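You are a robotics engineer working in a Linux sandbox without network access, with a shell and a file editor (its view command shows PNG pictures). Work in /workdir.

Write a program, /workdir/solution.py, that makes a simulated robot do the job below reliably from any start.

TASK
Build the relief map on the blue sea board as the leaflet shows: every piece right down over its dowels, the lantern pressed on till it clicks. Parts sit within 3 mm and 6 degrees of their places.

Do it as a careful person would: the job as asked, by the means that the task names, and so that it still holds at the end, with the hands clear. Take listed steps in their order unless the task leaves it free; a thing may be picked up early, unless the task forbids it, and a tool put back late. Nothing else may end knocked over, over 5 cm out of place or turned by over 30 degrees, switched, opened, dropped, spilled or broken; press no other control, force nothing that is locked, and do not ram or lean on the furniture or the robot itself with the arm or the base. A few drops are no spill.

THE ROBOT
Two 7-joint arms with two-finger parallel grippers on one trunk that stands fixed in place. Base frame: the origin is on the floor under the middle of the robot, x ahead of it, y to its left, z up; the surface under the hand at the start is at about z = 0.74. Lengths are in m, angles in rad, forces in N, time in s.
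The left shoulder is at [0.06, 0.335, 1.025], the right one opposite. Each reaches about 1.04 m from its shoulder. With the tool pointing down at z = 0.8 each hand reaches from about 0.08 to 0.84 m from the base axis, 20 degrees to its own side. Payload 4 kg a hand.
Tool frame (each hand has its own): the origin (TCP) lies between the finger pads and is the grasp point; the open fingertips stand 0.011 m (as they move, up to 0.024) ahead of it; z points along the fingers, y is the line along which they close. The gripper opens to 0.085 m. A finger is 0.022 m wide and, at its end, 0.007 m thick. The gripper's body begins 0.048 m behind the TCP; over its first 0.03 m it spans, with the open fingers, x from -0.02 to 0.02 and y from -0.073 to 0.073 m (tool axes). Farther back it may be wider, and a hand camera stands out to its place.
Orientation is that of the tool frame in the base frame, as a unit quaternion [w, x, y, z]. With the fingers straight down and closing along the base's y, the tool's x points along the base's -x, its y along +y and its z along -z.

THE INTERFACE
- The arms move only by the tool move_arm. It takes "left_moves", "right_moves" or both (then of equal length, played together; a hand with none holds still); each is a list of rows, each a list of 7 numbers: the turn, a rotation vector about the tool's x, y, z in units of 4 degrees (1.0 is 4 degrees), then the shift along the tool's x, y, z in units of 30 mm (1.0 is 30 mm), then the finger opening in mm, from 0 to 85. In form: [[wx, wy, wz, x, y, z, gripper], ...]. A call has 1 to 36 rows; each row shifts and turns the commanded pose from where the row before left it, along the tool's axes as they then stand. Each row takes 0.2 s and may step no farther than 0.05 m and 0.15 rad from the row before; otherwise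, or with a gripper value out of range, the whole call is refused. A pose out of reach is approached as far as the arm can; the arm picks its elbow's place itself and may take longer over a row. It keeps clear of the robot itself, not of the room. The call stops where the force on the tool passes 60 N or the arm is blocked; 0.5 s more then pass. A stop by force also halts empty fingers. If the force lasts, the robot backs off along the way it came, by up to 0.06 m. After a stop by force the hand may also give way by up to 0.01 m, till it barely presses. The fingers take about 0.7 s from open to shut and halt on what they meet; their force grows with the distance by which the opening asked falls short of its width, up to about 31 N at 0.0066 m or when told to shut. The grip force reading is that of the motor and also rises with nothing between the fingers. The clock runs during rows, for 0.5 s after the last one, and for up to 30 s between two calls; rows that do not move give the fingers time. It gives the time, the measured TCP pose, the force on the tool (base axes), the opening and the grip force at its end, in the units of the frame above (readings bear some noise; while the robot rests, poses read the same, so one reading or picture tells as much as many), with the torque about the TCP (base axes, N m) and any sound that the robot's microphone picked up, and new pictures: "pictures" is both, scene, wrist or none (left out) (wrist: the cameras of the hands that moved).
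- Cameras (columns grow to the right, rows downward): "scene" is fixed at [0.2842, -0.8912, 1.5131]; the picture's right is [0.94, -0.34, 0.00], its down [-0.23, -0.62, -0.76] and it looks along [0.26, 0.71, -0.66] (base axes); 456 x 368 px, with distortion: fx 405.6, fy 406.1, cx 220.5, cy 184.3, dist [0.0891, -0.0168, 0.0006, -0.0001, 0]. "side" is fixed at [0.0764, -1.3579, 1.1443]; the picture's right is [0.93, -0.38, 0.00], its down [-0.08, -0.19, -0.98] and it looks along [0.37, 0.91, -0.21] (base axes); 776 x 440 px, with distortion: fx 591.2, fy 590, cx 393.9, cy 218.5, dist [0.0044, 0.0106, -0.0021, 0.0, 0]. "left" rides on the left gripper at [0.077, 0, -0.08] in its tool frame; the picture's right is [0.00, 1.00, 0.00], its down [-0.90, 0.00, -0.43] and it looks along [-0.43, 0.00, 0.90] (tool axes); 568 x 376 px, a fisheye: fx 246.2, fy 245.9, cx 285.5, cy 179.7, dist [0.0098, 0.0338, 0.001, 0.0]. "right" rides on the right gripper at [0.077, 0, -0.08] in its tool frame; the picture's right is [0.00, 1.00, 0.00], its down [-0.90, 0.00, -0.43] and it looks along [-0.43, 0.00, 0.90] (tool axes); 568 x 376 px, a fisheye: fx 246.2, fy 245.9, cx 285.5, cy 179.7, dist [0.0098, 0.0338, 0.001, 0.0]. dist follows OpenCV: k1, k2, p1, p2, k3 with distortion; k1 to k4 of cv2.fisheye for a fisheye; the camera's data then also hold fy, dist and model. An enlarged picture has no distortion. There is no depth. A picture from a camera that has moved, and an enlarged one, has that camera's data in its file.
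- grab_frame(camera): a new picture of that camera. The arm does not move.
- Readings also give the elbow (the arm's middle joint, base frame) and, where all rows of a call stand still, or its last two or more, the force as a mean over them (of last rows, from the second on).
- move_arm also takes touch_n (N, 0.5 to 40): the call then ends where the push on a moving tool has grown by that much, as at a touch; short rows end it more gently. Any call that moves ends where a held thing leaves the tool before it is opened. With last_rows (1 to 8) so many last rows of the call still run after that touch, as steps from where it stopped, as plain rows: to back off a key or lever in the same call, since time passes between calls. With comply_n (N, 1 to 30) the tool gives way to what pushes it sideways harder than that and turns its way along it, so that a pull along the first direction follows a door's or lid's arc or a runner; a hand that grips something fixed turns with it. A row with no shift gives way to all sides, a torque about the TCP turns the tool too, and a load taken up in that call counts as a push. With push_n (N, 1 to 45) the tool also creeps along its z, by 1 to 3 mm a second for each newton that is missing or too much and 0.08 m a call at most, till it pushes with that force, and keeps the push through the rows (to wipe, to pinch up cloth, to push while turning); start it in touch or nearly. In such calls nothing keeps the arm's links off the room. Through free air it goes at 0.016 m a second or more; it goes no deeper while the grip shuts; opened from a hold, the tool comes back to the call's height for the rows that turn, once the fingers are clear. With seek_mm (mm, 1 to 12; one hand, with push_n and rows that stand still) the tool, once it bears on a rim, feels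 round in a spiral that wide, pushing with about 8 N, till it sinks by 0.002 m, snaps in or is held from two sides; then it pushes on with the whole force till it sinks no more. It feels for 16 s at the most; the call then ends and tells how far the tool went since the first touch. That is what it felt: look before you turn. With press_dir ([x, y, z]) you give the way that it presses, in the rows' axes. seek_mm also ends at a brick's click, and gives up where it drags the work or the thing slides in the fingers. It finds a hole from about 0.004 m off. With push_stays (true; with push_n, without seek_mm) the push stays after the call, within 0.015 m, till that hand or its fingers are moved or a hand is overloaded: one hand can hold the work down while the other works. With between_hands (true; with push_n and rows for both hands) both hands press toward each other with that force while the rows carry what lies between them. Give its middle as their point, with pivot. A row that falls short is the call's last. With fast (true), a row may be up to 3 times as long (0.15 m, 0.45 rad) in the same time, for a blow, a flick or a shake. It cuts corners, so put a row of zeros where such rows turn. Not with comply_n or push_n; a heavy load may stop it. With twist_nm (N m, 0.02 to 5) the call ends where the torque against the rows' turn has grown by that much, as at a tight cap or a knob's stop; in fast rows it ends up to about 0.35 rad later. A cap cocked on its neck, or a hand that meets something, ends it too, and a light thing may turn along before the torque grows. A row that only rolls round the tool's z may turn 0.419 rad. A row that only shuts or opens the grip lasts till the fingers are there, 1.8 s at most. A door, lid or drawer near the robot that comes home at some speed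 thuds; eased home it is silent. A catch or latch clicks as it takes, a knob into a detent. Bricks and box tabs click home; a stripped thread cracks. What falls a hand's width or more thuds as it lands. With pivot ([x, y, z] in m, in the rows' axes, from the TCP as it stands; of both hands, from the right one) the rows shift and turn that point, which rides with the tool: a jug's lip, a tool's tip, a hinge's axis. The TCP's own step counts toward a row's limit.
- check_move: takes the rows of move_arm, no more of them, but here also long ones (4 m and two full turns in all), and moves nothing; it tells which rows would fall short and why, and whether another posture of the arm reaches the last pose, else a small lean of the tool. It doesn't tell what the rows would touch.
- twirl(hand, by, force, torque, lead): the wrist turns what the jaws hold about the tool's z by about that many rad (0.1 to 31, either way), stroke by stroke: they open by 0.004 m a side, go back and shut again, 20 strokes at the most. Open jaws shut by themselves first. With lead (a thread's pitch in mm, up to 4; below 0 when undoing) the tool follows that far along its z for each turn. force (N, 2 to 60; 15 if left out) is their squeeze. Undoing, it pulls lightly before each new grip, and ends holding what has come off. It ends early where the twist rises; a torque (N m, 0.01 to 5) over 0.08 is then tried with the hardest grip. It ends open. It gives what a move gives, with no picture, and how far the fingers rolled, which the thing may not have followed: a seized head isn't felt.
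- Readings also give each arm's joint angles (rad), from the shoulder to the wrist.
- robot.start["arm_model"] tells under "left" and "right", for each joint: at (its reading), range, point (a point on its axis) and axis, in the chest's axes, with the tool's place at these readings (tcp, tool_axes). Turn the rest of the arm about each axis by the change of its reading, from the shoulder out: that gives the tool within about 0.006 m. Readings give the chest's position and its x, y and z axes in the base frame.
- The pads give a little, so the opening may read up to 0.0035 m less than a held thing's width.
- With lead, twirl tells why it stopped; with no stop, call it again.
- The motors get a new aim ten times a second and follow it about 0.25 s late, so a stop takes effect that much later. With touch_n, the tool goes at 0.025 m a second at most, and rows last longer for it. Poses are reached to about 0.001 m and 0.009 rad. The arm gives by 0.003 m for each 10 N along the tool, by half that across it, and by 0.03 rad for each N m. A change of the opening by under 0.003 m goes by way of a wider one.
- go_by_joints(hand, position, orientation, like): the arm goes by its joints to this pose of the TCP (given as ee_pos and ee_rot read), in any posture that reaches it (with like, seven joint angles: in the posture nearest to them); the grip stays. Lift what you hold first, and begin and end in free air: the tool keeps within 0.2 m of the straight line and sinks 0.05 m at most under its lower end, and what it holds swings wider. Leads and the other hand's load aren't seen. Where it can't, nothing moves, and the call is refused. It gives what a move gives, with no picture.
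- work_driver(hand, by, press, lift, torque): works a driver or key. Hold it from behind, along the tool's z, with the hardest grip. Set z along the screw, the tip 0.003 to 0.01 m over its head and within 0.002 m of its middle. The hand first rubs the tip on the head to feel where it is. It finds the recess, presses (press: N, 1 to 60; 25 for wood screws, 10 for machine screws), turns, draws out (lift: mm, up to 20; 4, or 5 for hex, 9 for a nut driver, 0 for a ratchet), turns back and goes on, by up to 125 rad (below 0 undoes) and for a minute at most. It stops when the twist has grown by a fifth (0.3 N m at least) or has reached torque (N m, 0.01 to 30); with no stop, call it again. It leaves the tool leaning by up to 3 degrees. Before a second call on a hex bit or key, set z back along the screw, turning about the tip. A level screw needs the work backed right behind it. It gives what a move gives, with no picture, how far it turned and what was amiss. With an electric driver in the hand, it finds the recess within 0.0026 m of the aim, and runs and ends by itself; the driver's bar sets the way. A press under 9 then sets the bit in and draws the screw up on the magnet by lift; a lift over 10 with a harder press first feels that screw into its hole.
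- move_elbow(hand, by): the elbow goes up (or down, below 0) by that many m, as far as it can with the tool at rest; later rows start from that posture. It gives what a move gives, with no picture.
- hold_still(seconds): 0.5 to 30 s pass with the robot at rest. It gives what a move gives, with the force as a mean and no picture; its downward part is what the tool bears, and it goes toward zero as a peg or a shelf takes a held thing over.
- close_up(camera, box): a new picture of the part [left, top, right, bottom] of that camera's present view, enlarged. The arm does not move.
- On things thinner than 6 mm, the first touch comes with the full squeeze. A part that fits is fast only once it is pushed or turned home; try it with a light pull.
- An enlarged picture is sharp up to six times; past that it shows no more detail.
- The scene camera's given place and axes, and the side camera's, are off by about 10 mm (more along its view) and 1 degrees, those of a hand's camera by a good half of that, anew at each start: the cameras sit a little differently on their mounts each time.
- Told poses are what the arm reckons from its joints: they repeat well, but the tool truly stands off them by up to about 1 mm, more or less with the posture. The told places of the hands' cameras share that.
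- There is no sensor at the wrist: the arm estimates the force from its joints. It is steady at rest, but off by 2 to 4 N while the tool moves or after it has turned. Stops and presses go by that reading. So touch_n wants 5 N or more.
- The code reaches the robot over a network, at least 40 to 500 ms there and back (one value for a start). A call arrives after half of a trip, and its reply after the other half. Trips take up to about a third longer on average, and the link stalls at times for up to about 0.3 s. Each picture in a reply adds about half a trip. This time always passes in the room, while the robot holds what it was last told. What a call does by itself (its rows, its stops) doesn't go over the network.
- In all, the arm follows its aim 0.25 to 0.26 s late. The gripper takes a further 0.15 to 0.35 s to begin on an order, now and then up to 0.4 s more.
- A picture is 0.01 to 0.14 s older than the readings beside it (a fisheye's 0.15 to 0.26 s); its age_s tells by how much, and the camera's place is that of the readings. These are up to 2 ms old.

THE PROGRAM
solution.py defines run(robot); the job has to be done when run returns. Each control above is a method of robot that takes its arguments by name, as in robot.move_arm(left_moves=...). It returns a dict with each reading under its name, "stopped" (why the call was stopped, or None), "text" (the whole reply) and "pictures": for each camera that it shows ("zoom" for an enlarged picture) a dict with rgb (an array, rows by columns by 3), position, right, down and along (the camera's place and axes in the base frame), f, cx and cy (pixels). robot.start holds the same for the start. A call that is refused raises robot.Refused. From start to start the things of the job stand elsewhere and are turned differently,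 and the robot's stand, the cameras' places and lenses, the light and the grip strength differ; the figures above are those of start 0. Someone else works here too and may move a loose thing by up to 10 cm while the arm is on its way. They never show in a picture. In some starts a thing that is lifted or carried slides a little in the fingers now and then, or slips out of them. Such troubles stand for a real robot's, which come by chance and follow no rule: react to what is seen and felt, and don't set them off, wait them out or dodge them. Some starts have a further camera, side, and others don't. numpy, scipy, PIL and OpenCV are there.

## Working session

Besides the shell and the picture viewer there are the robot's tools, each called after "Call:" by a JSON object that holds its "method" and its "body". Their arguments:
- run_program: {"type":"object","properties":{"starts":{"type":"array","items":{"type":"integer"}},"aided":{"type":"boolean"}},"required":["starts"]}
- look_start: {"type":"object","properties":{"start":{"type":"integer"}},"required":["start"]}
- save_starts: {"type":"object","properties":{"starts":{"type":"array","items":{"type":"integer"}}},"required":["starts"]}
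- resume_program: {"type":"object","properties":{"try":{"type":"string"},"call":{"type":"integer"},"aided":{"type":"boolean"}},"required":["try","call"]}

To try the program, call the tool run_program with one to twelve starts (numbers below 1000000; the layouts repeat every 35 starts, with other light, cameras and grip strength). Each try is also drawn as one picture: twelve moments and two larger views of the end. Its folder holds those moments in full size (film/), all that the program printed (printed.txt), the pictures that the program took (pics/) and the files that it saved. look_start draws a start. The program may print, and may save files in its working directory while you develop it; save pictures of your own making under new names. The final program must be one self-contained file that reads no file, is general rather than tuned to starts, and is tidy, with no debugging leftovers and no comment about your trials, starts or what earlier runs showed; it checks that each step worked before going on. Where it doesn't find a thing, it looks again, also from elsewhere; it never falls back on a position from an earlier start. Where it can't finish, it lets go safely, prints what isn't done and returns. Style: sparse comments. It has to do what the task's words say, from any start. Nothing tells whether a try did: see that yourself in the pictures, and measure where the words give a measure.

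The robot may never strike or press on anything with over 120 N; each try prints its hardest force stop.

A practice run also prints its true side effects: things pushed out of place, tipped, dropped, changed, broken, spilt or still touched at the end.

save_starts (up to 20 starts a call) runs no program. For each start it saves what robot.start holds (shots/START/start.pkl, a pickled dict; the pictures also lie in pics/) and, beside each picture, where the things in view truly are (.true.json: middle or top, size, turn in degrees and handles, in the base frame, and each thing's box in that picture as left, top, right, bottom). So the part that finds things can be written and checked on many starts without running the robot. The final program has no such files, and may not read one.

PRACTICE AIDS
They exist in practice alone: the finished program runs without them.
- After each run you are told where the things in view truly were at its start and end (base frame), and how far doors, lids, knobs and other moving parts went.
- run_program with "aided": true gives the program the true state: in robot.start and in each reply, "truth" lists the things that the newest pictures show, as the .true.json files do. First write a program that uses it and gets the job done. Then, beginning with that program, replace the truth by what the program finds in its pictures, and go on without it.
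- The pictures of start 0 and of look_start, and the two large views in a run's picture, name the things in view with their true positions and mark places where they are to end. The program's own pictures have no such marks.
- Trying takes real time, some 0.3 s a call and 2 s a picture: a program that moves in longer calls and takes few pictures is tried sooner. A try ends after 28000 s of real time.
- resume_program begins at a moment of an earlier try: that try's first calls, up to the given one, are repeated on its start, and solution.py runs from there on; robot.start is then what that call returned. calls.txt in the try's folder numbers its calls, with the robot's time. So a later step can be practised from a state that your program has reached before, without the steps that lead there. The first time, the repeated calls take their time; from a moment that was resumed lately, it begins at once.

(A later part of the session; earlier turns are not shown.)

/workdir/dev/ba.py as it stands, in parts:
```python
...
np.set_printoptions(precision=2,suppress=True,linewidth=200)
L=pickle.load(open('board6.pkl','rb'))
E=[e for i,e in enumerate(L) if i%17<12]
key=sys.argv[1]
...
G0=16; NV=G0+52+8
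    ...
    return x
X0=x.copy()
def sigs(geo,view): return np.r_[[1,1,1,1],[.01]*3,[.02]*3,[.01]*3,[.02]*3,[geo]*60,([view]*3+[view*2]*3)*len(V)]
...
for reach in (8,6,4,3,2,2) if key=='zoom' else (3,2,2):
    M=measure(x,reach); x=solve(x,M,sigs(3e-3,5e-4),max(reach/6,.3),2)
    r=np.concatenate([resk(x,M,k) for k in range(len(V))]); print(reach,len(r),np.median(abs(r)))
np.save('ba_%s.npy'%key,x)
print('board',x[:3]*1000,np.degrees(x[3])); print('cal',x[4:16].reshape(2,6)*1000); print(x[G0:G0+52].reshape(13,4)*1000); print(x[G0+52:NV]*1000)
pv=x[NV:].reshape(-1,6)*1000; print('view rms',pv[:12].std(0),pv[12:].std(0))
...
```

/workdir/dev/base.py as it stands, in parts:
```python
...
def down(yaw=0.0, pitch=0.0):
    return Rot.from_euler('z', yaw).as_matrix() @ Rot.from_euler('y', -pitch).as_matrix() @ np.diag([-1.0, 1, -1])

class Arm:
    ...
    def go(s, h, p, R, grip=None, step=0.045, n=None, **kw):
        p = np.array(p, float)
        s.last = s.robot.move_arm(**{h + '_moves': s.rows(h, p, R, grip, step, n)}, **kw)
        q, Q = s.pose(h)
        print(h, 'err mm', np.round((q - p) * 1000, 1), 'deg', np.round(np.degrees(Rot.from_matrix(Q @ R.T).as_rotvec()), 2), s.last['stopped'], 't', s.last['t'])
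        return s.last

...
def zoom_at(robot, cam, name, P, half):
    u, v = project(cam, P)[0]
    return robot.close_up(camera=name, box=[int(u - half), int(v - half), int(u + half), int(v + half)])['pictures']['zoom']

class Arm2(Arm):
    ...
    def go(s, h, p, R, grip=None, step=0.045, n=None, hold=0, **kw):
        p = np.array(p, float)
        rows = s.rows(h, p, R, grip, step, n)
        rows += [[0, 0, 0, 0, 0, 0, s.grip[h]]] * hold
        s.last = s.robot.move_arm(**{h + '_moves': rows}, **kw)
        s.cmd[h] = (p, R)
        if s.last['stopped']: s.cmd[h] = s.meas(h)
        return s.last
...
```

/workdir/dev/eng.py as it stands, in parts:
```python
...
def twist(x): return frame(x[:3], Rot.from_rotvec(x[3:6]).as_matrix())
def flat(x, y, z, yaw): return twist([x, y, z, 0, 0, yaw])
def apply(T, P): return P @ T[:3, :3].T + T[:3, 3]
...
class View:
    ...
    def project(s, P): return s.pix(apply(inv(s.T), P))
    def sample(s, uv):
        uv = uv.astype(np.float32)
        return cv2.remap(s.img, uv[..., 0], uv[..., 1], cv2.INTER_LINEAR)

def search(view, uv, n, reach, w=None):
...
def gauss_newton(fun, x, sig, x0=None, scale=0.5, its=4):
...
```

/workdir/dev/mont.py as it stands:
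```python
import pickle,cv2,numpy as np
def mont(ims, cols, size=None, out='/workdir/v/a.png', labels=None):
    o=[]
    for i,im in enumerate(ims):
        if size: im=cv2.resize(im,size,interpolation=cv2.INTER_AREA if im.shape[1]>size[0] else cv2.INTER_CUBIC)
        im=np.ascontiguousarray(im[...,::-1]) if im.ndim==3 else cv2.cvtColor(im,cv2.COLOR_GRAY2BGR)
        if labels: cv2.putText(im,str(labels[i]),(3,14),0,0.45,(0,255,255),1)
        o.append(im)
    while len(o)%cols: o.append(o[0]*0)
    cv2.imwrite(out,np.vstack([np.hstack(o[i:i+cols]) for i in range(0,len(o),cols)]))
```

```bash
cd /workdir; cat dev/base.py > solution.py; cat >> solution.py <<'E'

def run(robot):
    A = Arm2(robot)
    log = []
    def view(h, tag, T, yaw, pitch, height, back, half):
        R = down(np.radians(yaw), np.radians(pitch))
        fw = np.array([np.cos(np.radians(yaw)), np.sin(np.radians(yaw)), 0])
        c = np.array(T) - back * fw + [0, 0, height]
        A.go(h, c - R @ np.array([0.077, 0, -0.08]), R, hold=2)
        cam = robot.grab_frame(camera=h)['pictures'][h]
        log.append(dict(h=h, tag=tag, T=T, cam=cam, zoom=zoom_at(robot, cam, h, T, half), p=A.last[h + '_ee_pos'], q=A.last[h + '_ee_rot']))
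    B = [0.615, -0.04, 0.76]
    A.go('right', [0.40, -0.45, 1.05], down())
    for h, sg in (('left', 1), ('right', -1)):
        for yaw, pitch, ht, back in [(0, 0, .26, .08), (0, 15, .24, .17), (90 * sg, -30, .24, -.03), (180 * sg, -30, .22, -.03), (90 * sg, -10, .26, 0)]:
            view(h, 'board', B, yaw, pitch, ht, back, 125)
        if h == 'left':
            parts = [('long beach', .644, .208, 0, 120), ('long beach', .70, .208, 0, 70), ('long beach', .58, .208, 0, 70), ('middle beach', .585, .438, 0, 85), ('long grass', .795, .468, .08, 90), ('long hill', .727, .314, .03, 75), ('snow', .446, .334, 0, 60)]
        else:
            parts = [('short beach', .373, -.355, 0, 75), ('short grass', .641, -.338, 0, 60), ('rock', .864, -.283, .14, 45), ('short hill', .681, -.536, .03, 50), ('bridge', .69, -.235, .03, 70)]
        A.go(h, [0.55, 0.3 * sg, 0.95], down())
        for n, x, y, back, half in parts:
            view(h, n, [x, y, .752], 0, 5 if back else 0, .2, back + .03, half)
        A.go(h, [0.55, 0.3 * sg, 0.95], down(np.pi * sg, -0.5))
        for n, x, y, back, half in parts:
            view(h, n, [x, y, .752], 180 * sg, -40 if back else -25, .2, -0.03 - back * .3, half)
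        A.go(h, [0.45, 0.3 * sg, 1.0], down(np.pi / 2 * sg))
        A.go(h, [0.40, 0.45 * sg, 1.0], down())
    h = 'right'
    small = [('tree', .536, -.257, .762), ('lighthouse', .37, -.136, .768), ('tower', .754, -.416, .761), ('lantern', .697, -.425, .75), ('boat', .855, -.455, .755), ('bridge', .69, -.235, .75), ('dowel', .589, -.08, .78)]
    for n, x, y, z in small:
        view(h, n, [x, y, z], 0, 30, .135, .2, 50 if n in ('boat', 'bridge') else 40)
    for n, x, y, z in small:
        view(h, n, [x, y, z], -60, 0 if x < .72 else 15, .17, .1 if x < .8 else .2, 55 if n in ('boat', 'bridge') else 40)
    for n, x, y, z in small:
        view(h, n, [x, y, z], -180, -35 if x > .6 else -15, .19, -.02, 55 if n in ('boat', 'bridge') else 40)
    pickle.dump(log, open('log.pkl', 'wb'))
E
```

```text
(no output)
```

Call:
{"method": "run_program", "body": {"starts": [0]}}

```text
start 0: the program crashed; ended at 20 s after 16 calls; force stops 0; side effects: none; picture: runs/007_start0/film.png
truly, at the start (base frame, m): long beach layer middle [0.644, 0.208, 0.746], turned 177.0 degrees; middle beach layer middle [0.585, 0.438, 0.746], turned 63.0 degrees; short beach layer middle [0.373, -0.355, 0.746], turned 88.0 degrees; long grass layer middle [0.795, 0.468, 0.746], turned 179.0 degrees; short grass layer middle [0.641, -0.338, 0.746], turned -136.0 degrees; rock layer middle [0.864, -0.283, 0.746], turned 156.0 degrees; long hill layer middle [0.727, 0.314, 0.746], turned -14.0 degrees; short hill layer middle [0.681, -0.536, 0.746], turned 134.0 degrees; snow layer middle [0.446, 0.334, 0.746], turned 121.0 degrees; model tree middle [0.746, -0.34, 0.762], turned -118.0 degrees; model tree middle [0.436, -0.136, 0.762], turned -172.0 degrees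; model tree middle [0.536, -0.257, 0.762], turned 169.0 degrees; model tree middle [0.492, -0.399, 0.762], turned -3.0 degrees; castle tower middle [0.754, -0.416, 0.761], turned -34.0 degrees; model lighthouse middle [0.37, -0.136, 0.768], turned 30.0 degrees; model bridge middle [0.69, -0.235, 0.751], turned -31.0 degrees
truly, at the end (base frame, m): long beach layer middle [0.644, 0.208, 0.746], turned 177.0 degrees; middle beach layer middle [0.585, 0.438, 0.746], turned 63.0 degrees; short beach layer middle [0.373, -0.355, 0.746], turned 88.0 degrees; long grass layer middle [0.795, 0.468, 0.746], turned 179.0 degrees; short grass layer middle [0.641, -0.338, 0.746], turned -136.0 degrees; rock layer middle [0.864, -0.283, 0.746], turned 156.0 degrees; long hill layer middle [0.727, 0.314, 0.746], turned -14.0 degrees; short hill layer middle [0.681, -0.536, 0.746], turned 134.0 degrees; snow layer middle [0.446, 0.334, 0.746], turned 121.0 degrees; model tree middle [0.746, -0.34, 0.762], turned -118.0 degrees; model tree middle [0.436, -0.136, 0.762], turned -172.0 degrees; model tree middle [0.536, -0.257, 0.762], turned 169.0 degrees; model tree middle [0.492, -0.399, 0.762], turned -3.0 degrees; castle tower middle [0.754, -0.416, 0.761], turned -34.0 degrees; model lighthouse middle [0.37, -0.136, 0.768], turned 30.0 degrees; model bridge middle [0.69, -0.235, 0.751], turned -31.0 degrees
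Traceback (most recent call last):
  File "solution.py", line 82, in run
    view(h, 'board', B, yaw, pitch, ht, back, 125)
    ~~~~^^^^^^^^^^^^^^^^^^^^^^^^^^^^^^^^^^^^^^^^^^
  File "solution.py", line 77, in view
    log.append(dict(h=h, tag=tag, T=T, cam=cam, zoom=zoom_at(robot, cam, h, T, half), p=A.last[h + '_ee_pos'], q=A.last[h + '_ee_rot']))
                                                     ~~~~~~~^^^^^^^^^^^^^^^^^^^^^^^^
  File "solution.py", line 49, in zoom_at
    return robot.close_up(camera=name, box=[int(u - half), int(v - half), int(u + half), int(v + half)])['pictures']['zoom']
           ~~~~~~~~~~~~~~^^^^^^^^^^^^^^^^^^^^^^^^^^^^^^^^^^^^^^^^^^^^^^^^^^^^^^^^^^^^^^^^^^^^^^^^^^^^^^^
Refused: -12 is not a number from 0 to 376
```

```bash
cd /workdir/dev; cp ../runs/007_start0/log.pkl parts0.pkl; python3 -c "
from mont import *
L=pickle.load(open('parts0.pkl','rb'))
I=[i for i,e in enumerate(L) if e['tag']!='board']
mont([L[i]['zoom']['rgb'] for i in I],9,(200,200),labels=['%d %s'%(i,L[i]['tag']) for i in I])
"
```

```text
cp: cannot stat '../runs/007_start0/log.pkl': No such file or directory
Traceback (most recent call last):
  File "<string>", line 3, in <module>
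    L=pickle.load(open('parts0.pkl','rb'))
                  ~~~~^^^^^^^^^^^^^^^^^^^
FileNotFoundError: [Errno 2] No such file or directory: 'parts0.pkl'
```

View /workdir/v/a.png

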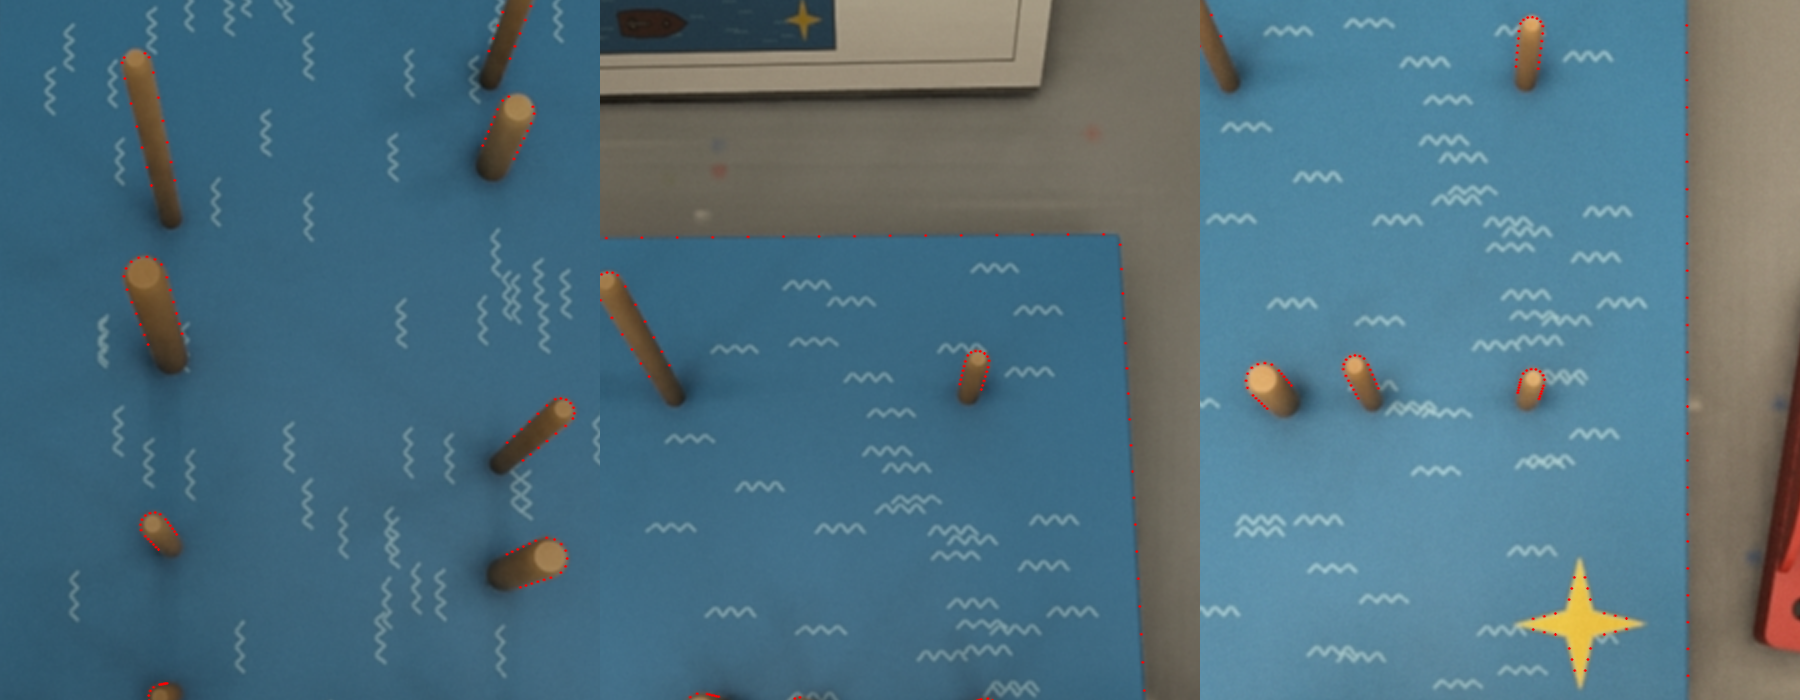

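```bash
cd /workdir; python3 - <<'E'
for f in ('dev/base.py','solution.py'):
    s=open(f).read()
    s=s.replace("box=[int(u - half), int(v - half), int(u + half), int(v + half)]","box=[int(max(0, u - half)), int(max(0, v - half)), int(min(567, u + half)), int(min(375, v + half))]")
    open(f,'w').write(s)
E
```

```text
(no output)
```

Call:
{"method": "run_program", "body": {"starts": [0]}}

```text
start 0: the program ran to its end; ended at 206 s after 174 calls; force stops 0; side effects: none; picture: runs/008_start0/film.png
truly, at the start (base frame, m): long beach layer middle [0.644, 0.208, 0.746], turned 177.0 degrees; middle beach layer middle [0.585, 0.438, 0.746], turned 63.0 degrees; short beach layer middle [0.373, -0.355, 0.746], turned 88.0 degrees; long grass layer middle [0.795, 0.468, 0.746], turned 179.0 degrees; short grass layer middle [0.641, -0.338, 0.746], turned -136.0 degrees; rock layer middle [0.864, -0.283, 0.746], turned 156.0 degrees; long hill layer middle [0.727, 0.314, 0.746], turned -14.0 degrees; short hill layer middle [0.681, -0.536, 0.746], turned 134.0 degrees; snow layer middle [0.446, 0.334, 0.746], turned 121.0 degrees; model tree middle [0.746, -0.34, 0.762], turned -118.0 degrees; model tree middle [0.436, -0.136, 0.762], turned -172.0 degrees; model tree middle [0.536, -0.257, 0.762], turned 169.0 degrees; model tree middle [0.492, -0.399, 0.762], turned -3.0 degrees; castle tower middle [0.754, -0.416, 0.761], turned -34.0 degrees; model lighthouse middle [0.37, -0.136, 0.768], turned 30.0 degrees; model bridge middle [0.69, -0.235, 0.751], turned -31.0 degrees
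truly, at the end (base frame, m): long beach layer middle [0.644, 0.208, 0.746], turned 177.0 degrees; middle beach layer middle [0.585, 0.438, 0.746], turned 63.0 degrees; short beach layer middle [0.373, -0.355, 0.746], turned 88.0 degrees; long grass layer middle [0.795, 0.468, 0.746], turned 179.0 degrees; short grass layer middle [0.641, -0.338, 0.746], turned -136.0 degrees; rock layer middle [0.864, -0.283, 0.746], turned 156.0 degrees; long hill layer middle [0.727, 0.314, 0.746], turned -14.0 degrees; short hill layer middle [0.681, -0.536, 0.746], turned 134.0 degrees; snow layer middle [0.446, 0.334, 0.746], turned 121.0 degrees; model tree middle [0.746, -0.34, 0.762], turned -118.0 degrees; model tree middle [0.436, -0.136, 0.762], turned -172.0 degrees; model tree middle [0.536, -0.257, 0.762], turned 169.0 degrees; model tree middle [0.492, -0.399, 0.762], turned -3.0 degrees; castle tower middle [0.754, -0.416, 0.761], turned -34.0 degrees; model lighthouse middle [0.37, -0.136, 0.768], turned 30.0 degrees; model bridge middle [0.69, -0.235, 0.751], turned -31.0 degrees
```

```bash
cd /workdir/dev; cp ../runs/008_start0/log.pkl parts0.pkl; python3 -c "
from mont import *
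L=pickle.load(open('parts0.pkl','rb'))
I=[i for i,e in enumerate(L) if e['tag']!='board']
mont([L[i]['zoom']['rgb'] for i in I],9,(200,200),labels=['%d %s'%(i,L[i]['tag']) for i in I])
"
```

```text
(no output)
```

View /workdir/v/a.png

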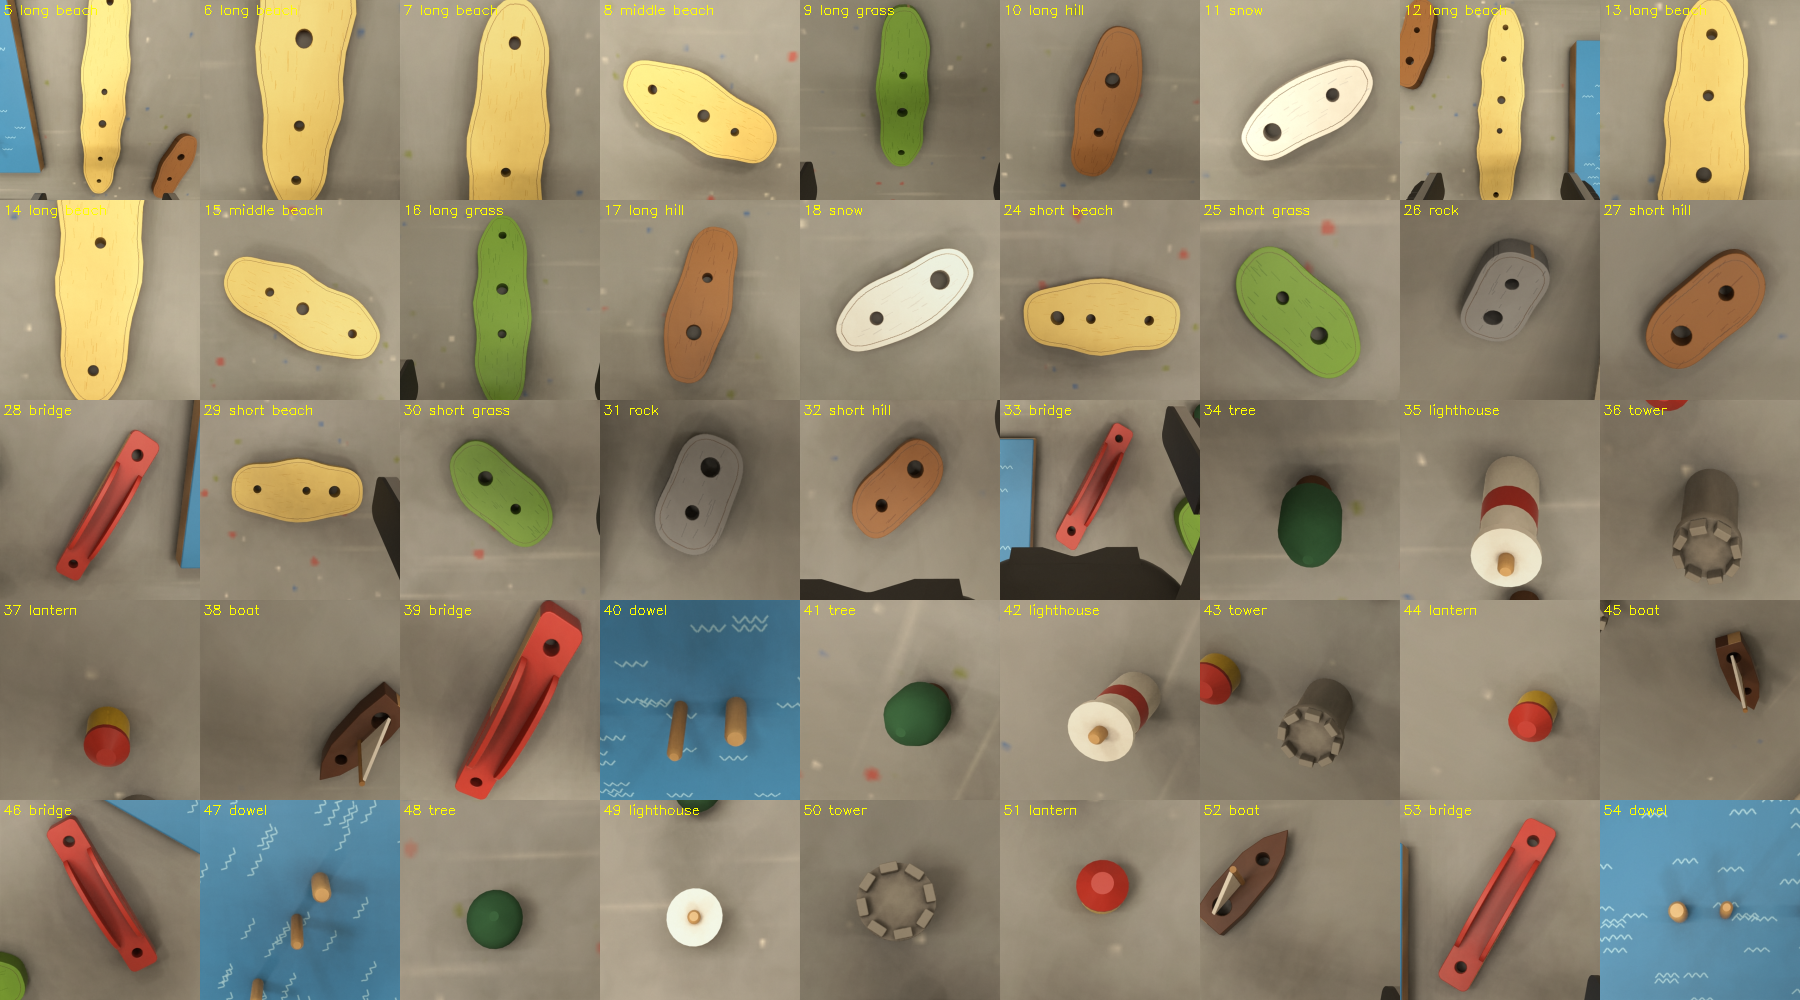

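```bash
cd /workdir/dev; python3 - <<'E'
s=open('ba.py').read()
s=s.replace("L=pickle.load(open('board6.pkl','rb'))\nE=[e for i,e in enumerate(L) if i%17<12]","L=pickle.load(open('parts0.pkl','rb'))\nE=[e for e in L if e['tag']=='board']")
s=s.replace("X0=x.copy()","x[16:NV]=np.load('ba_zoom.npy')[16:NV]; x[:2]=[0.618,-0.04]; x[2]=.758\nX0=x.copy()")
s=s.replace("sigs(3e-3,5e-4)","sigs(1e-5,5e-4)").replace("np.save('ba_%s.npy'%key,x)","np.save('ba0.npy',x)")
s=s[:s.index("print(x[G0:G0+52]")]
open('ba0.py','w').write(s)
E
python3 ba0.py zoom
cat > outl.py <<'E'
from eng import *
from mont import *
from scipy.optimize import least_squares
np.set_printoptions(precision=2,suppress=True,linewidth=200)
L=pickle.load(open('parts0.pkl','rb')); x=np.load('ba0.npy')
def view(i,key='zoom'):
    v=View(L[i][key]); h=int(L[i]['h']=='right'); v.T=v.told@twist(x[4+6*h:10+6*h]); return v
TR={'long beach':(.644,.208,177,252,57),'middle beach':(.585,.438,63,132,55),'short beach':(.373,-.355,88,112,54),'long grass':(.795,.468,179,164,49),'short grass':(.641,-.338,-136,83,44),'rock':(.864,-.283,156,59,35),'long hill':(.727,.314,-14,108,41),'short hill':(.681,-.536,134,64,34),'snow':(.446,.334,121,78,34),'bridge':(.69,-.235,-31,110,20)}
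if __name__=='__main__':
    ims=[];lab=[]
    for i,e in enumerate(L[:34]):
        if e['tag'] not in TR: continue
        t=TR[e['tag']]; T=flat(t[0],t[1],0.752,np.radians(t[2]))
        U,W=np.meshgrid(np.arange(-270,270)*.0005,-np.arange(-65,65)*.0005)
        v=view(i); ims.append(v.sample(v.project(apply(T,np.stack([U,W,U*0],-1)))).astype(np.uint8)); lab.append(i)
    mont(ims,3,labels=lab)
E
python3 outl.py
```

```text
8 3470 0.06737115302802951
6 3469 0.06493016957722046
4 3465 0.06476248090473725
3 3463 0.06382543535859445
2 3463 0.06319304275908134
2 3463 0.06251661523366331
board [617.4  -29.78 759.12] -90.08486672032313
cal [[ -3.34  -4.22  -0.92 -17.5    8.59  -0.16]
 [ -0.17   0.4   -7.41  11.83  -3.5    7.94]]
```

View /workdir/v/a.png

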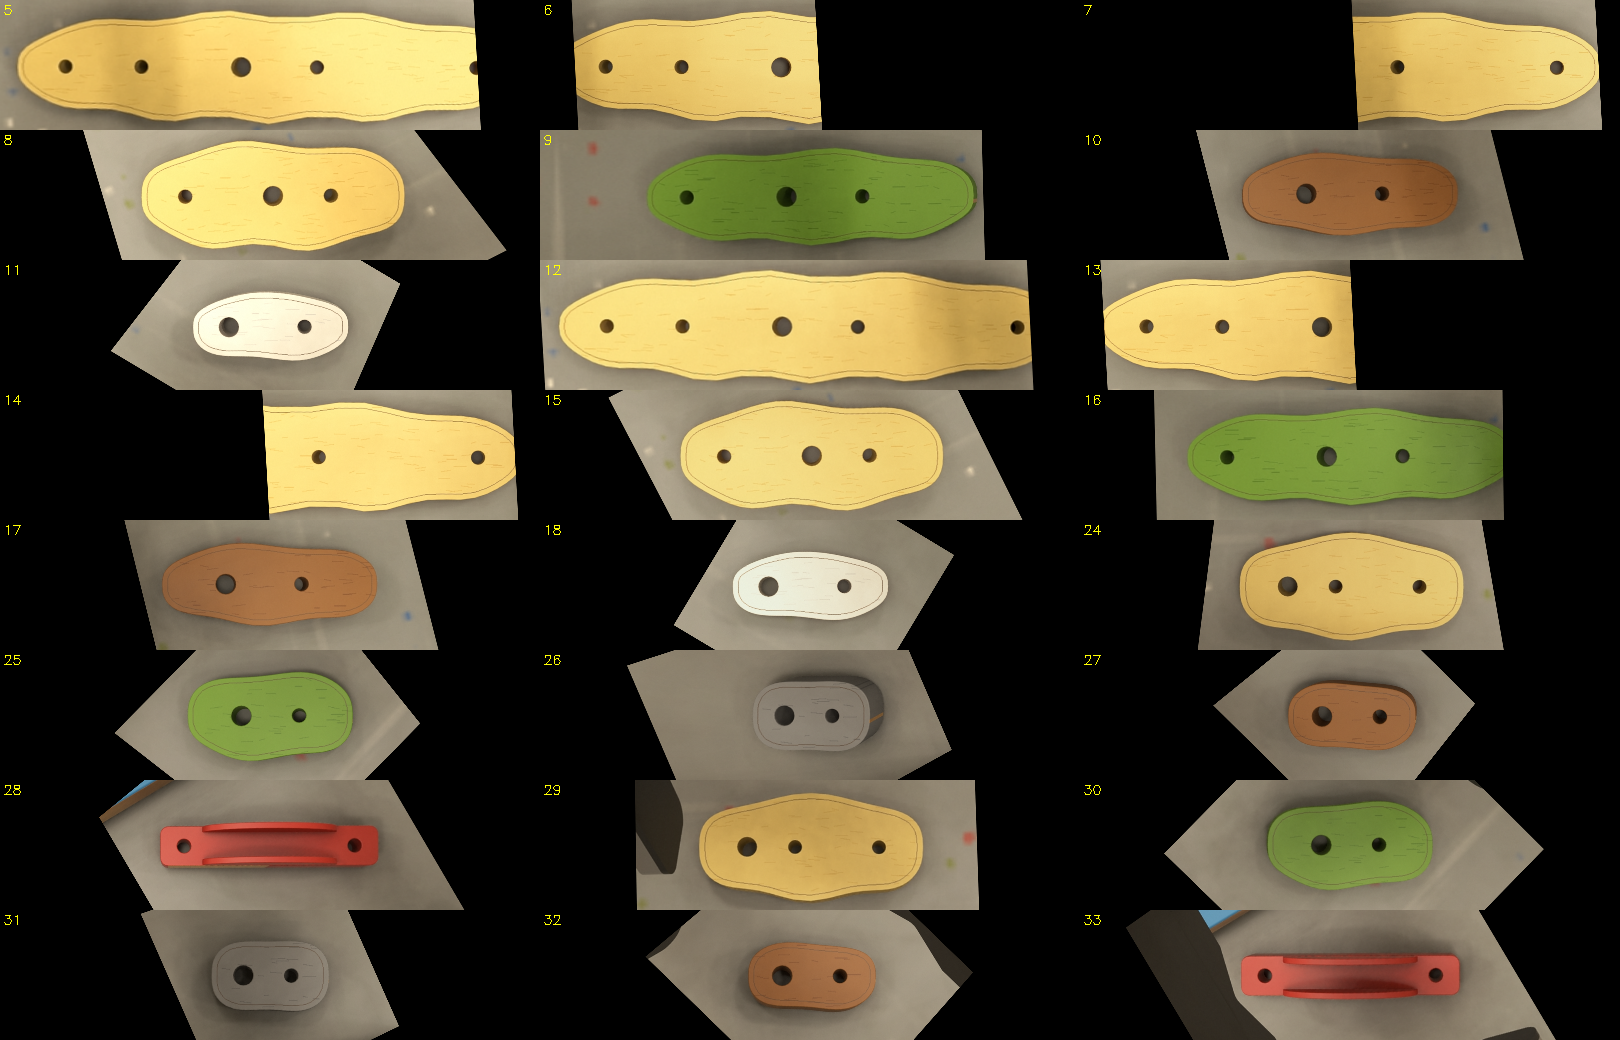

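```bash
cd /workdir/dev; cat > outl2.py <<'E'
from outl import *
from scipy.interpolate import CubicSpline
H={'long beach':[(-100,3.5),(-62,3.5),(-12,5),(26,3.5),(106,3.5)],'middle beach':[(-114,3.5),(-70,5),(-41,3.5)],'short beach':[(40,5),(64,3.5),(106,3.5)],'long grass':[(-62,3.5),(-12,5),(26,3.5)],'short grass':[(-70,5),(-41,3.5)],'rock':[(40,5),(64,3.5)],'long hill':[(-12,5),(26,3.5)],'short hill':[(-70,5),(-41,3.5)],'snow':[(-12,5),(26,3.5)]}
C0={'long beach':3,'middle beach':-70,'short beach':72,'long grass':1,'short grass':-55.5,'rock':53,'long hill':10,'short hill':-55,'snow':9}
K=36; out={}; ims=[]
for name in H:
    t=TR[name]; a,b=t[3]/2000,t[4]/2000
    V=[view(i) for i,e in enumerate(L) if e['tag']==name]
    hs=np.array(H[name],float); hs[:,0]-=C0[name]; hs/=1000
    Ts=[];rad=[]
    ph=np.linspace(0,2*np.pi,32,endpoint=False); ring=np.c_[np.cos(ph),np.sin(ph),0*ph]
    for v in V:
        T0=flat(t[0],t[1],.752,np.radians(t[2])); x=np.zeros(6)
        def pts(x,d=0): 
            rg=np.c_[np.cos(ph+d),np.sin(ph+d),0*ph]
            return apply(T0@flat(*x[:4]),np.concatenate([[h[0],0,0]+rg*(h[1]+x[4+int(h[1]>.004)]) for h in hs]))
        for reach in (12,8,4,2,2):
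            uv=v.project(pts(x)); tn=v.project(pts(x,.01))-uv; n=tn[:,::-1]*[-1,1]/np.linalg.norm(tn,axis=1)[:,None]
            off,st=search(v,uv,n,reach,-np.ones(3)/1.7); ok=(st>3)&(uv>4).all(1)&(uv<563).all(1); m=uv+n*off[:,None]
            x,r,_=gauss_newton(lambda x:((v.project(pts(x))-m)*n).sum(1)[ok],x,[.01,.01,.003 if reach<5 else 1e-5,.1]+[1e-3 if reach<5 else 1e-6]*2,np.zeros(6),reach/5)
        Ts.append(T0@flat(*x[:4])); print(name,x*1000,np.median(abs(r)))
    th=np.linspace(0,2*np.pi,K+1); tt=np.linspace(0,2*np.pi,240,endpoint=False)
    rho=(abs(np.cos(th[:-1]))**2.8+abs(np.sin(th[:-1]))**2.8)**(-1/2.8)*.98
    def curve(rho,tt): r=CubicSpline(th,np.r_[rho,rho[0]],bc_type='periodic')(tt); return np.c_[a*r*np.cos(tt),b*r*np.sin(tt),0*tt]
    w={'beach':[.7,.5,-1],'grass':[-.3,1,-1],'hill':[1,-.3,-.8],'snow':[.6,.6,.6],'rock':None}[name.split()[-1]]
    for reach in (14,10,7,4,2,2):
        if name=='rock': reach=min(reach,7)
        M=[]
        for v,T in zip(V,Ts):
            uv=v.project(apply(T,curve(rho,tt))); tn=v.project(apply(T,curve(rho,tt+.002)))-uv; n=tn[:,::-1]*[-1,1]/np.linalg.norm(tn,axis=1)[:,None]
            off,st=search(v,uv,n,reach,w if reach>5 else None); ok=(st>3)&(uv>4).all(1)&(uv<563).all(1); M.append((n,uv+n*off[:,None],ok))
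        f=lambda rho:np.concatenate([((v.project(apply(T,curve(rho,tt)))-m)*n).sum(1)[ok] for v,T,(n,m,ok) in zip(V,Ts,M)])
        rho,r,_=gauss_newton(f,rho,.02,None,reach/5)
    P=curve(rho,tt); print('   ->',name,'res px',np.median(abs(r)),np.percentile(abs(r),90),'box',P.min(0)[:2]*1000,P.max(0)[:2]*1000)
    out[name]=dict(centre=C0[name],a=a,b=b,rho=rho,holes=H[name])
    im=V[-1].pic['rgb'].copy()
    for p in V[-1].project(apply(Ts[-1],P[::2])): cv2.circle(im,tuple(int(a) for a in p*16),10,(255,0,0),-1,cv2.LINE_AA,4)
    ims.append(im)
pickle.dump(out,open('outl.pkl','wb')); mont(ims,5,(380,380))
E
python3 outl2.py
```

```text
long beach [ 0.15 -0.9  -0.6  -3.58 -0.04 -0.03] 0.059888951886120985
long beach [ 0.4  -0.97 -0.42 -3.32  0.01  0.01] 0.0690689018665265
long beach [ 0.2  -0.78 -0.62 -3.59  0.01  0.  ] 0.06828080463767844
long beach [ 0.72 -0.65 -0.64 -3.23 -0.03 -0.02] 0.052468811199712105
long beach [ 0.8  -0.81 -0.49 -3.06  0.02  0.  ] 0.05895715086609597
long beach [ 0.83 -0.76 -0.81 -2.95  0.02  0.  ] 0.04410435820613885
   -> long beach res px 0.23418482101770308 1.069814067536128 box [-126.81  -28.13] [131.46  27.88]
middle beach [ 1.31 -0.36 -0.48  6.96  0.03  0.  ] 0.06338939858715777
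middle beach [ 0.7  -0.3  -0.81  7.02  0.04  0.03] 0.04066376669130936
   -> middle beach res px 0.09012032343855586 0.3152210518883781 box [-65.82 -27.31] [65.79 27.61]
short beach [ 0.55 -0.63 -0.28 -3.18 -0.07 -0.08] 0.034076066120049125
short beach [ 0.26 -0.71 -0.24 -3.6  -0.09 -0.1 ] 0.02647197670474805
   -> short beach res px 0.07372129279969818 0.1999211373659016 box [-55.94 -26.81] [55.95 26.88]
long grass [ 0.65 -0.6  -0.55  6.95  0.04  0.03] 0.048587310752509986
long grass [ 0.89 -0.47 -0.77  6.97  0.06  0.07] 0.05524213416435675
   -> long grass res px 0.16722157256961862 0.5135859212500947 box [-82.82 -23.87] [82.67 24.06]
short grass [-0.2   0.04 -0.97  8.1   0.06  0.07] 0.10522855934957934
short grass [ 0.02  0.22 -0.84  6.17  0.07  0.08] 0.08715358149625269
   -> short grass res px 0.16926960590200554 0.5692725979654609 box [-41.3  -22.47] [41.35 21.67]
rock [-0.96 -0.52 -1.11 -4.85  0.04  0.03] 0.09984259784349009
rock [-0.63  0.04 -0.28 -5.24  0.04 -0.01] 0.11583700036613695
   -> rock res px 0.28491345093739906 1.0186671932569444 box [-28.78 -17.61] [29.88 17.31]
long hill [ 0.08  0.96 -0.67  1.66  0.06  0.07] 0.06346789474112384
long hill [-0.27  0.75 -1.    2.33  0.12  0.1 ] 0.07891009782205535
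   -> long hill res px 0.12356393956298867 0.33901700481557273 box [-53.82 -20.63] [54.03 20.33]
short hill [ 0.56 -0.68 -0.57 -7.7   0.07  0.09] 0.1536687743419318
short hill [ 0.85 -0.1  -0.5  -6.44  0.1   0.08] 0.09652996871064948
   -> short hill res px 0.1871595706130468 0.5437645451837964 box [-31.74 -16.73] [31.9  16.71]
snow [ 0.02 -0.89 -0.88  5.45  0.01  0.  ] 0.06619800648096738
snow [-0.04 -0.44 -0.35  5.95  0.01 -0.  ] 0.07682350418876494
   -> snow res px 0.09478988087648502 0.2413350457829857 box [-38.88 -16.9 ] [38.9  17.39]
```

View /workdir/v/a.png

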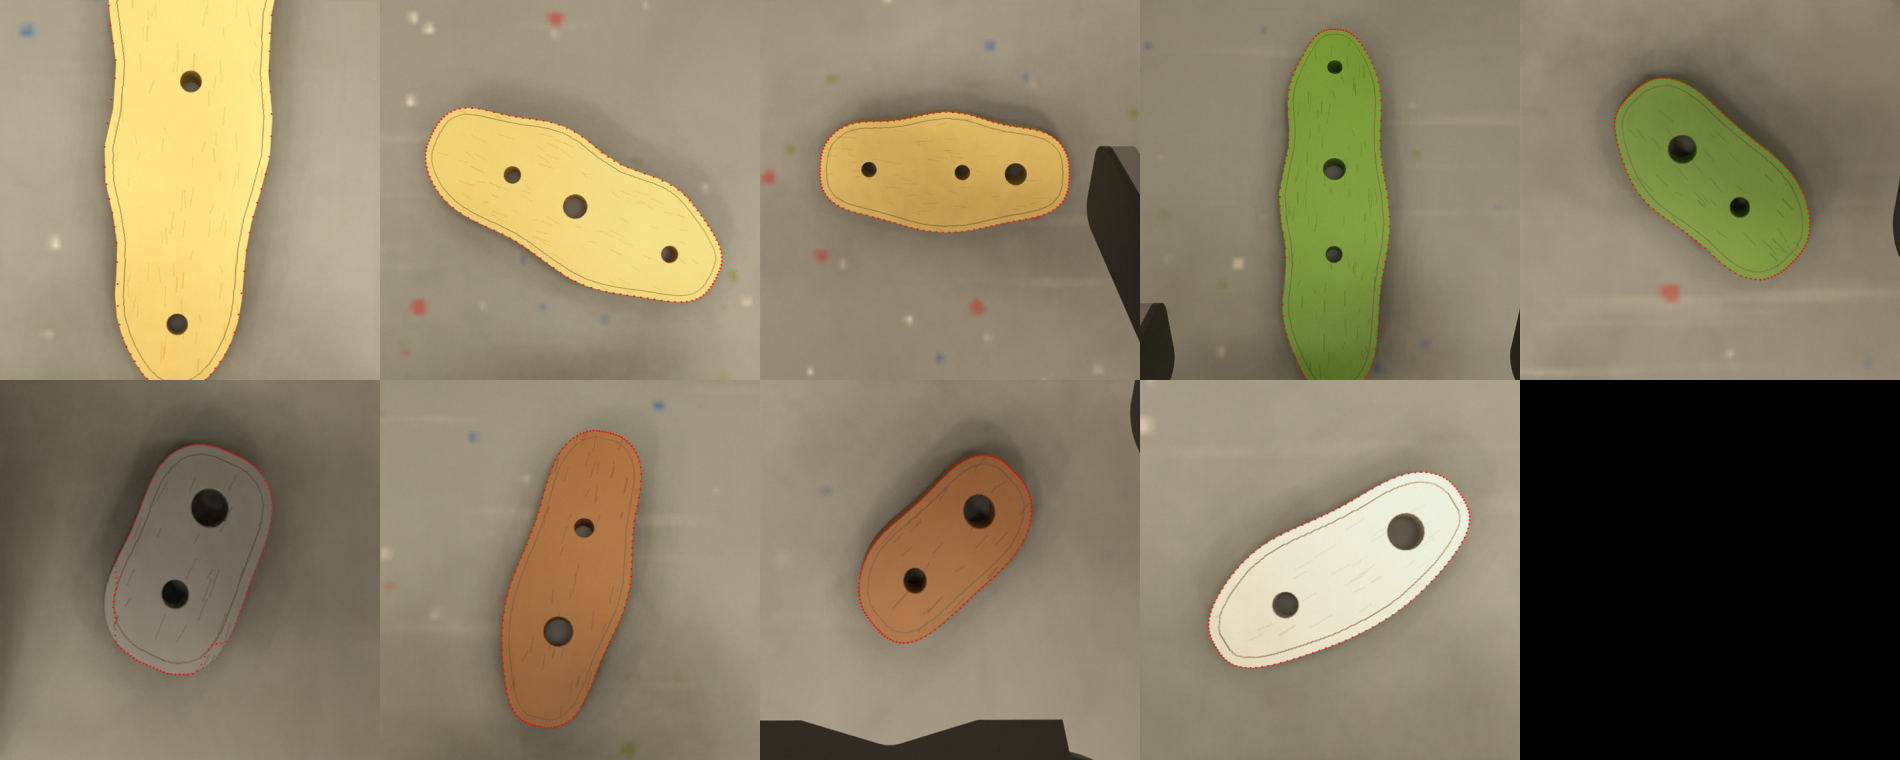

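```bash
cd /workdir/dev; python3 - <<'E'
s=open('outl2.py').read()
s=s.replace("    th=np.linspace(0,2*np.pi,K+1);","    K=56 if name=='long beach' else 40 if name in('long grass','middle beach') else 28\n    th=np.linspace(0,2*np.pi,K+1);")
s=s.replace("    def curve(","    if name=='rock': rho=(abs(np.cos(th[:-1]))**3.3+abs(np.sin(th[:-1]))**3.3)**(-1/3.3)*1.01\n    if name=='long beach': rho=(abs(np.cos(th[:-1]))**3.3+abs(np.sin(th[:-1]))**3.3)**(-1/3.3)*.99; V+=[view(12,'cam'),view(14,'cam'),view(7,'cam')]; Ts+=[Ts[3],Ts[5],Ts[2]]\n    def curve(")
s=s.replace("ok=(st>3)&(uv>4).all(1)&(uv<563).all(1); M.append","ok=(st>(3 if name=='rock' else 8))&(uv>4).all(1)&(uv<563).all(1); M.append")
s=s.replace("n,reach,w if reach>5 else None)","n,reach,w if reach>5 or name=='long beach' else None)")
s=s.replace("Ts.append(T0@flat(*x[:4])); print(name,x*1000,np.median(abs(r)))","Ts.append(T0@flat(*x[:4]))")
s=s.replace("    im=V[-1].pic['rgb'].copy()","    if name=='long beach': V,Ts=V[:6],Ts[:6]\n    im=V[-1].pic['rgb'].copy()")
s=s.replace("mont(ims,5,(380,380))","L4=pickle.load(open('../runs/004_start0/log.pkl','rb'))\nims=[ims[0],ims[5],L4['s0']['rgb'][70:370,230:530],L4['s2']['rgb'][30:330,160:460],L4['s3']['rgb'][20:320,240:540],L[52]['zoom']['rgb'][50:400,0:350],L[38]['zoom']['rgb'][218:,218:],L[40]['zoom']['rgb'][230:500,180:450]]\nmont(ims,4,(450,450))")
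open('outl2.py','w').write(s)
E
python3 outl2.py
```

```text
   -> long beach res px 0.258408427061797 0.7877055090606697 box [-126.86  -27.95] [124.66  27.89]
   -> middle beach res px 0.0673287229200798 0.2181864391534795 box [-65.82 -27.33] [65.8 27.6]
   -> short beach res px 0.09150020129229718 0.36044939270572646 box [-55.94 -26.76] [55.95 26.89]
   -> long grass res px 0.14334935847978725 0.4812497645046803 box [-82.83 -23.94] [82.66 24.09]
   -> short grass res px 0.1695485623088653 0.595185457316384 box [-41.29 -22.48] [41.36 21.64]
   -> rock res px 0.26673968907121987 1.0016785398520558 box [-28.79 -17.7 ] [29.79 17.22]
   -> long hill res px 0.11993139284461399 0.38866243861688243 box [-53.82 -20.61] [54.   20.34]
   -> short hill res px 0.18095274920178356 0.5253754372338135 box [-31.73 -16.73] [31.9  16.72]
   -> snow res px 0.10190595713671913 0.24804408903104305 box [-38.88 -16.89] [38.89 17.39]
```

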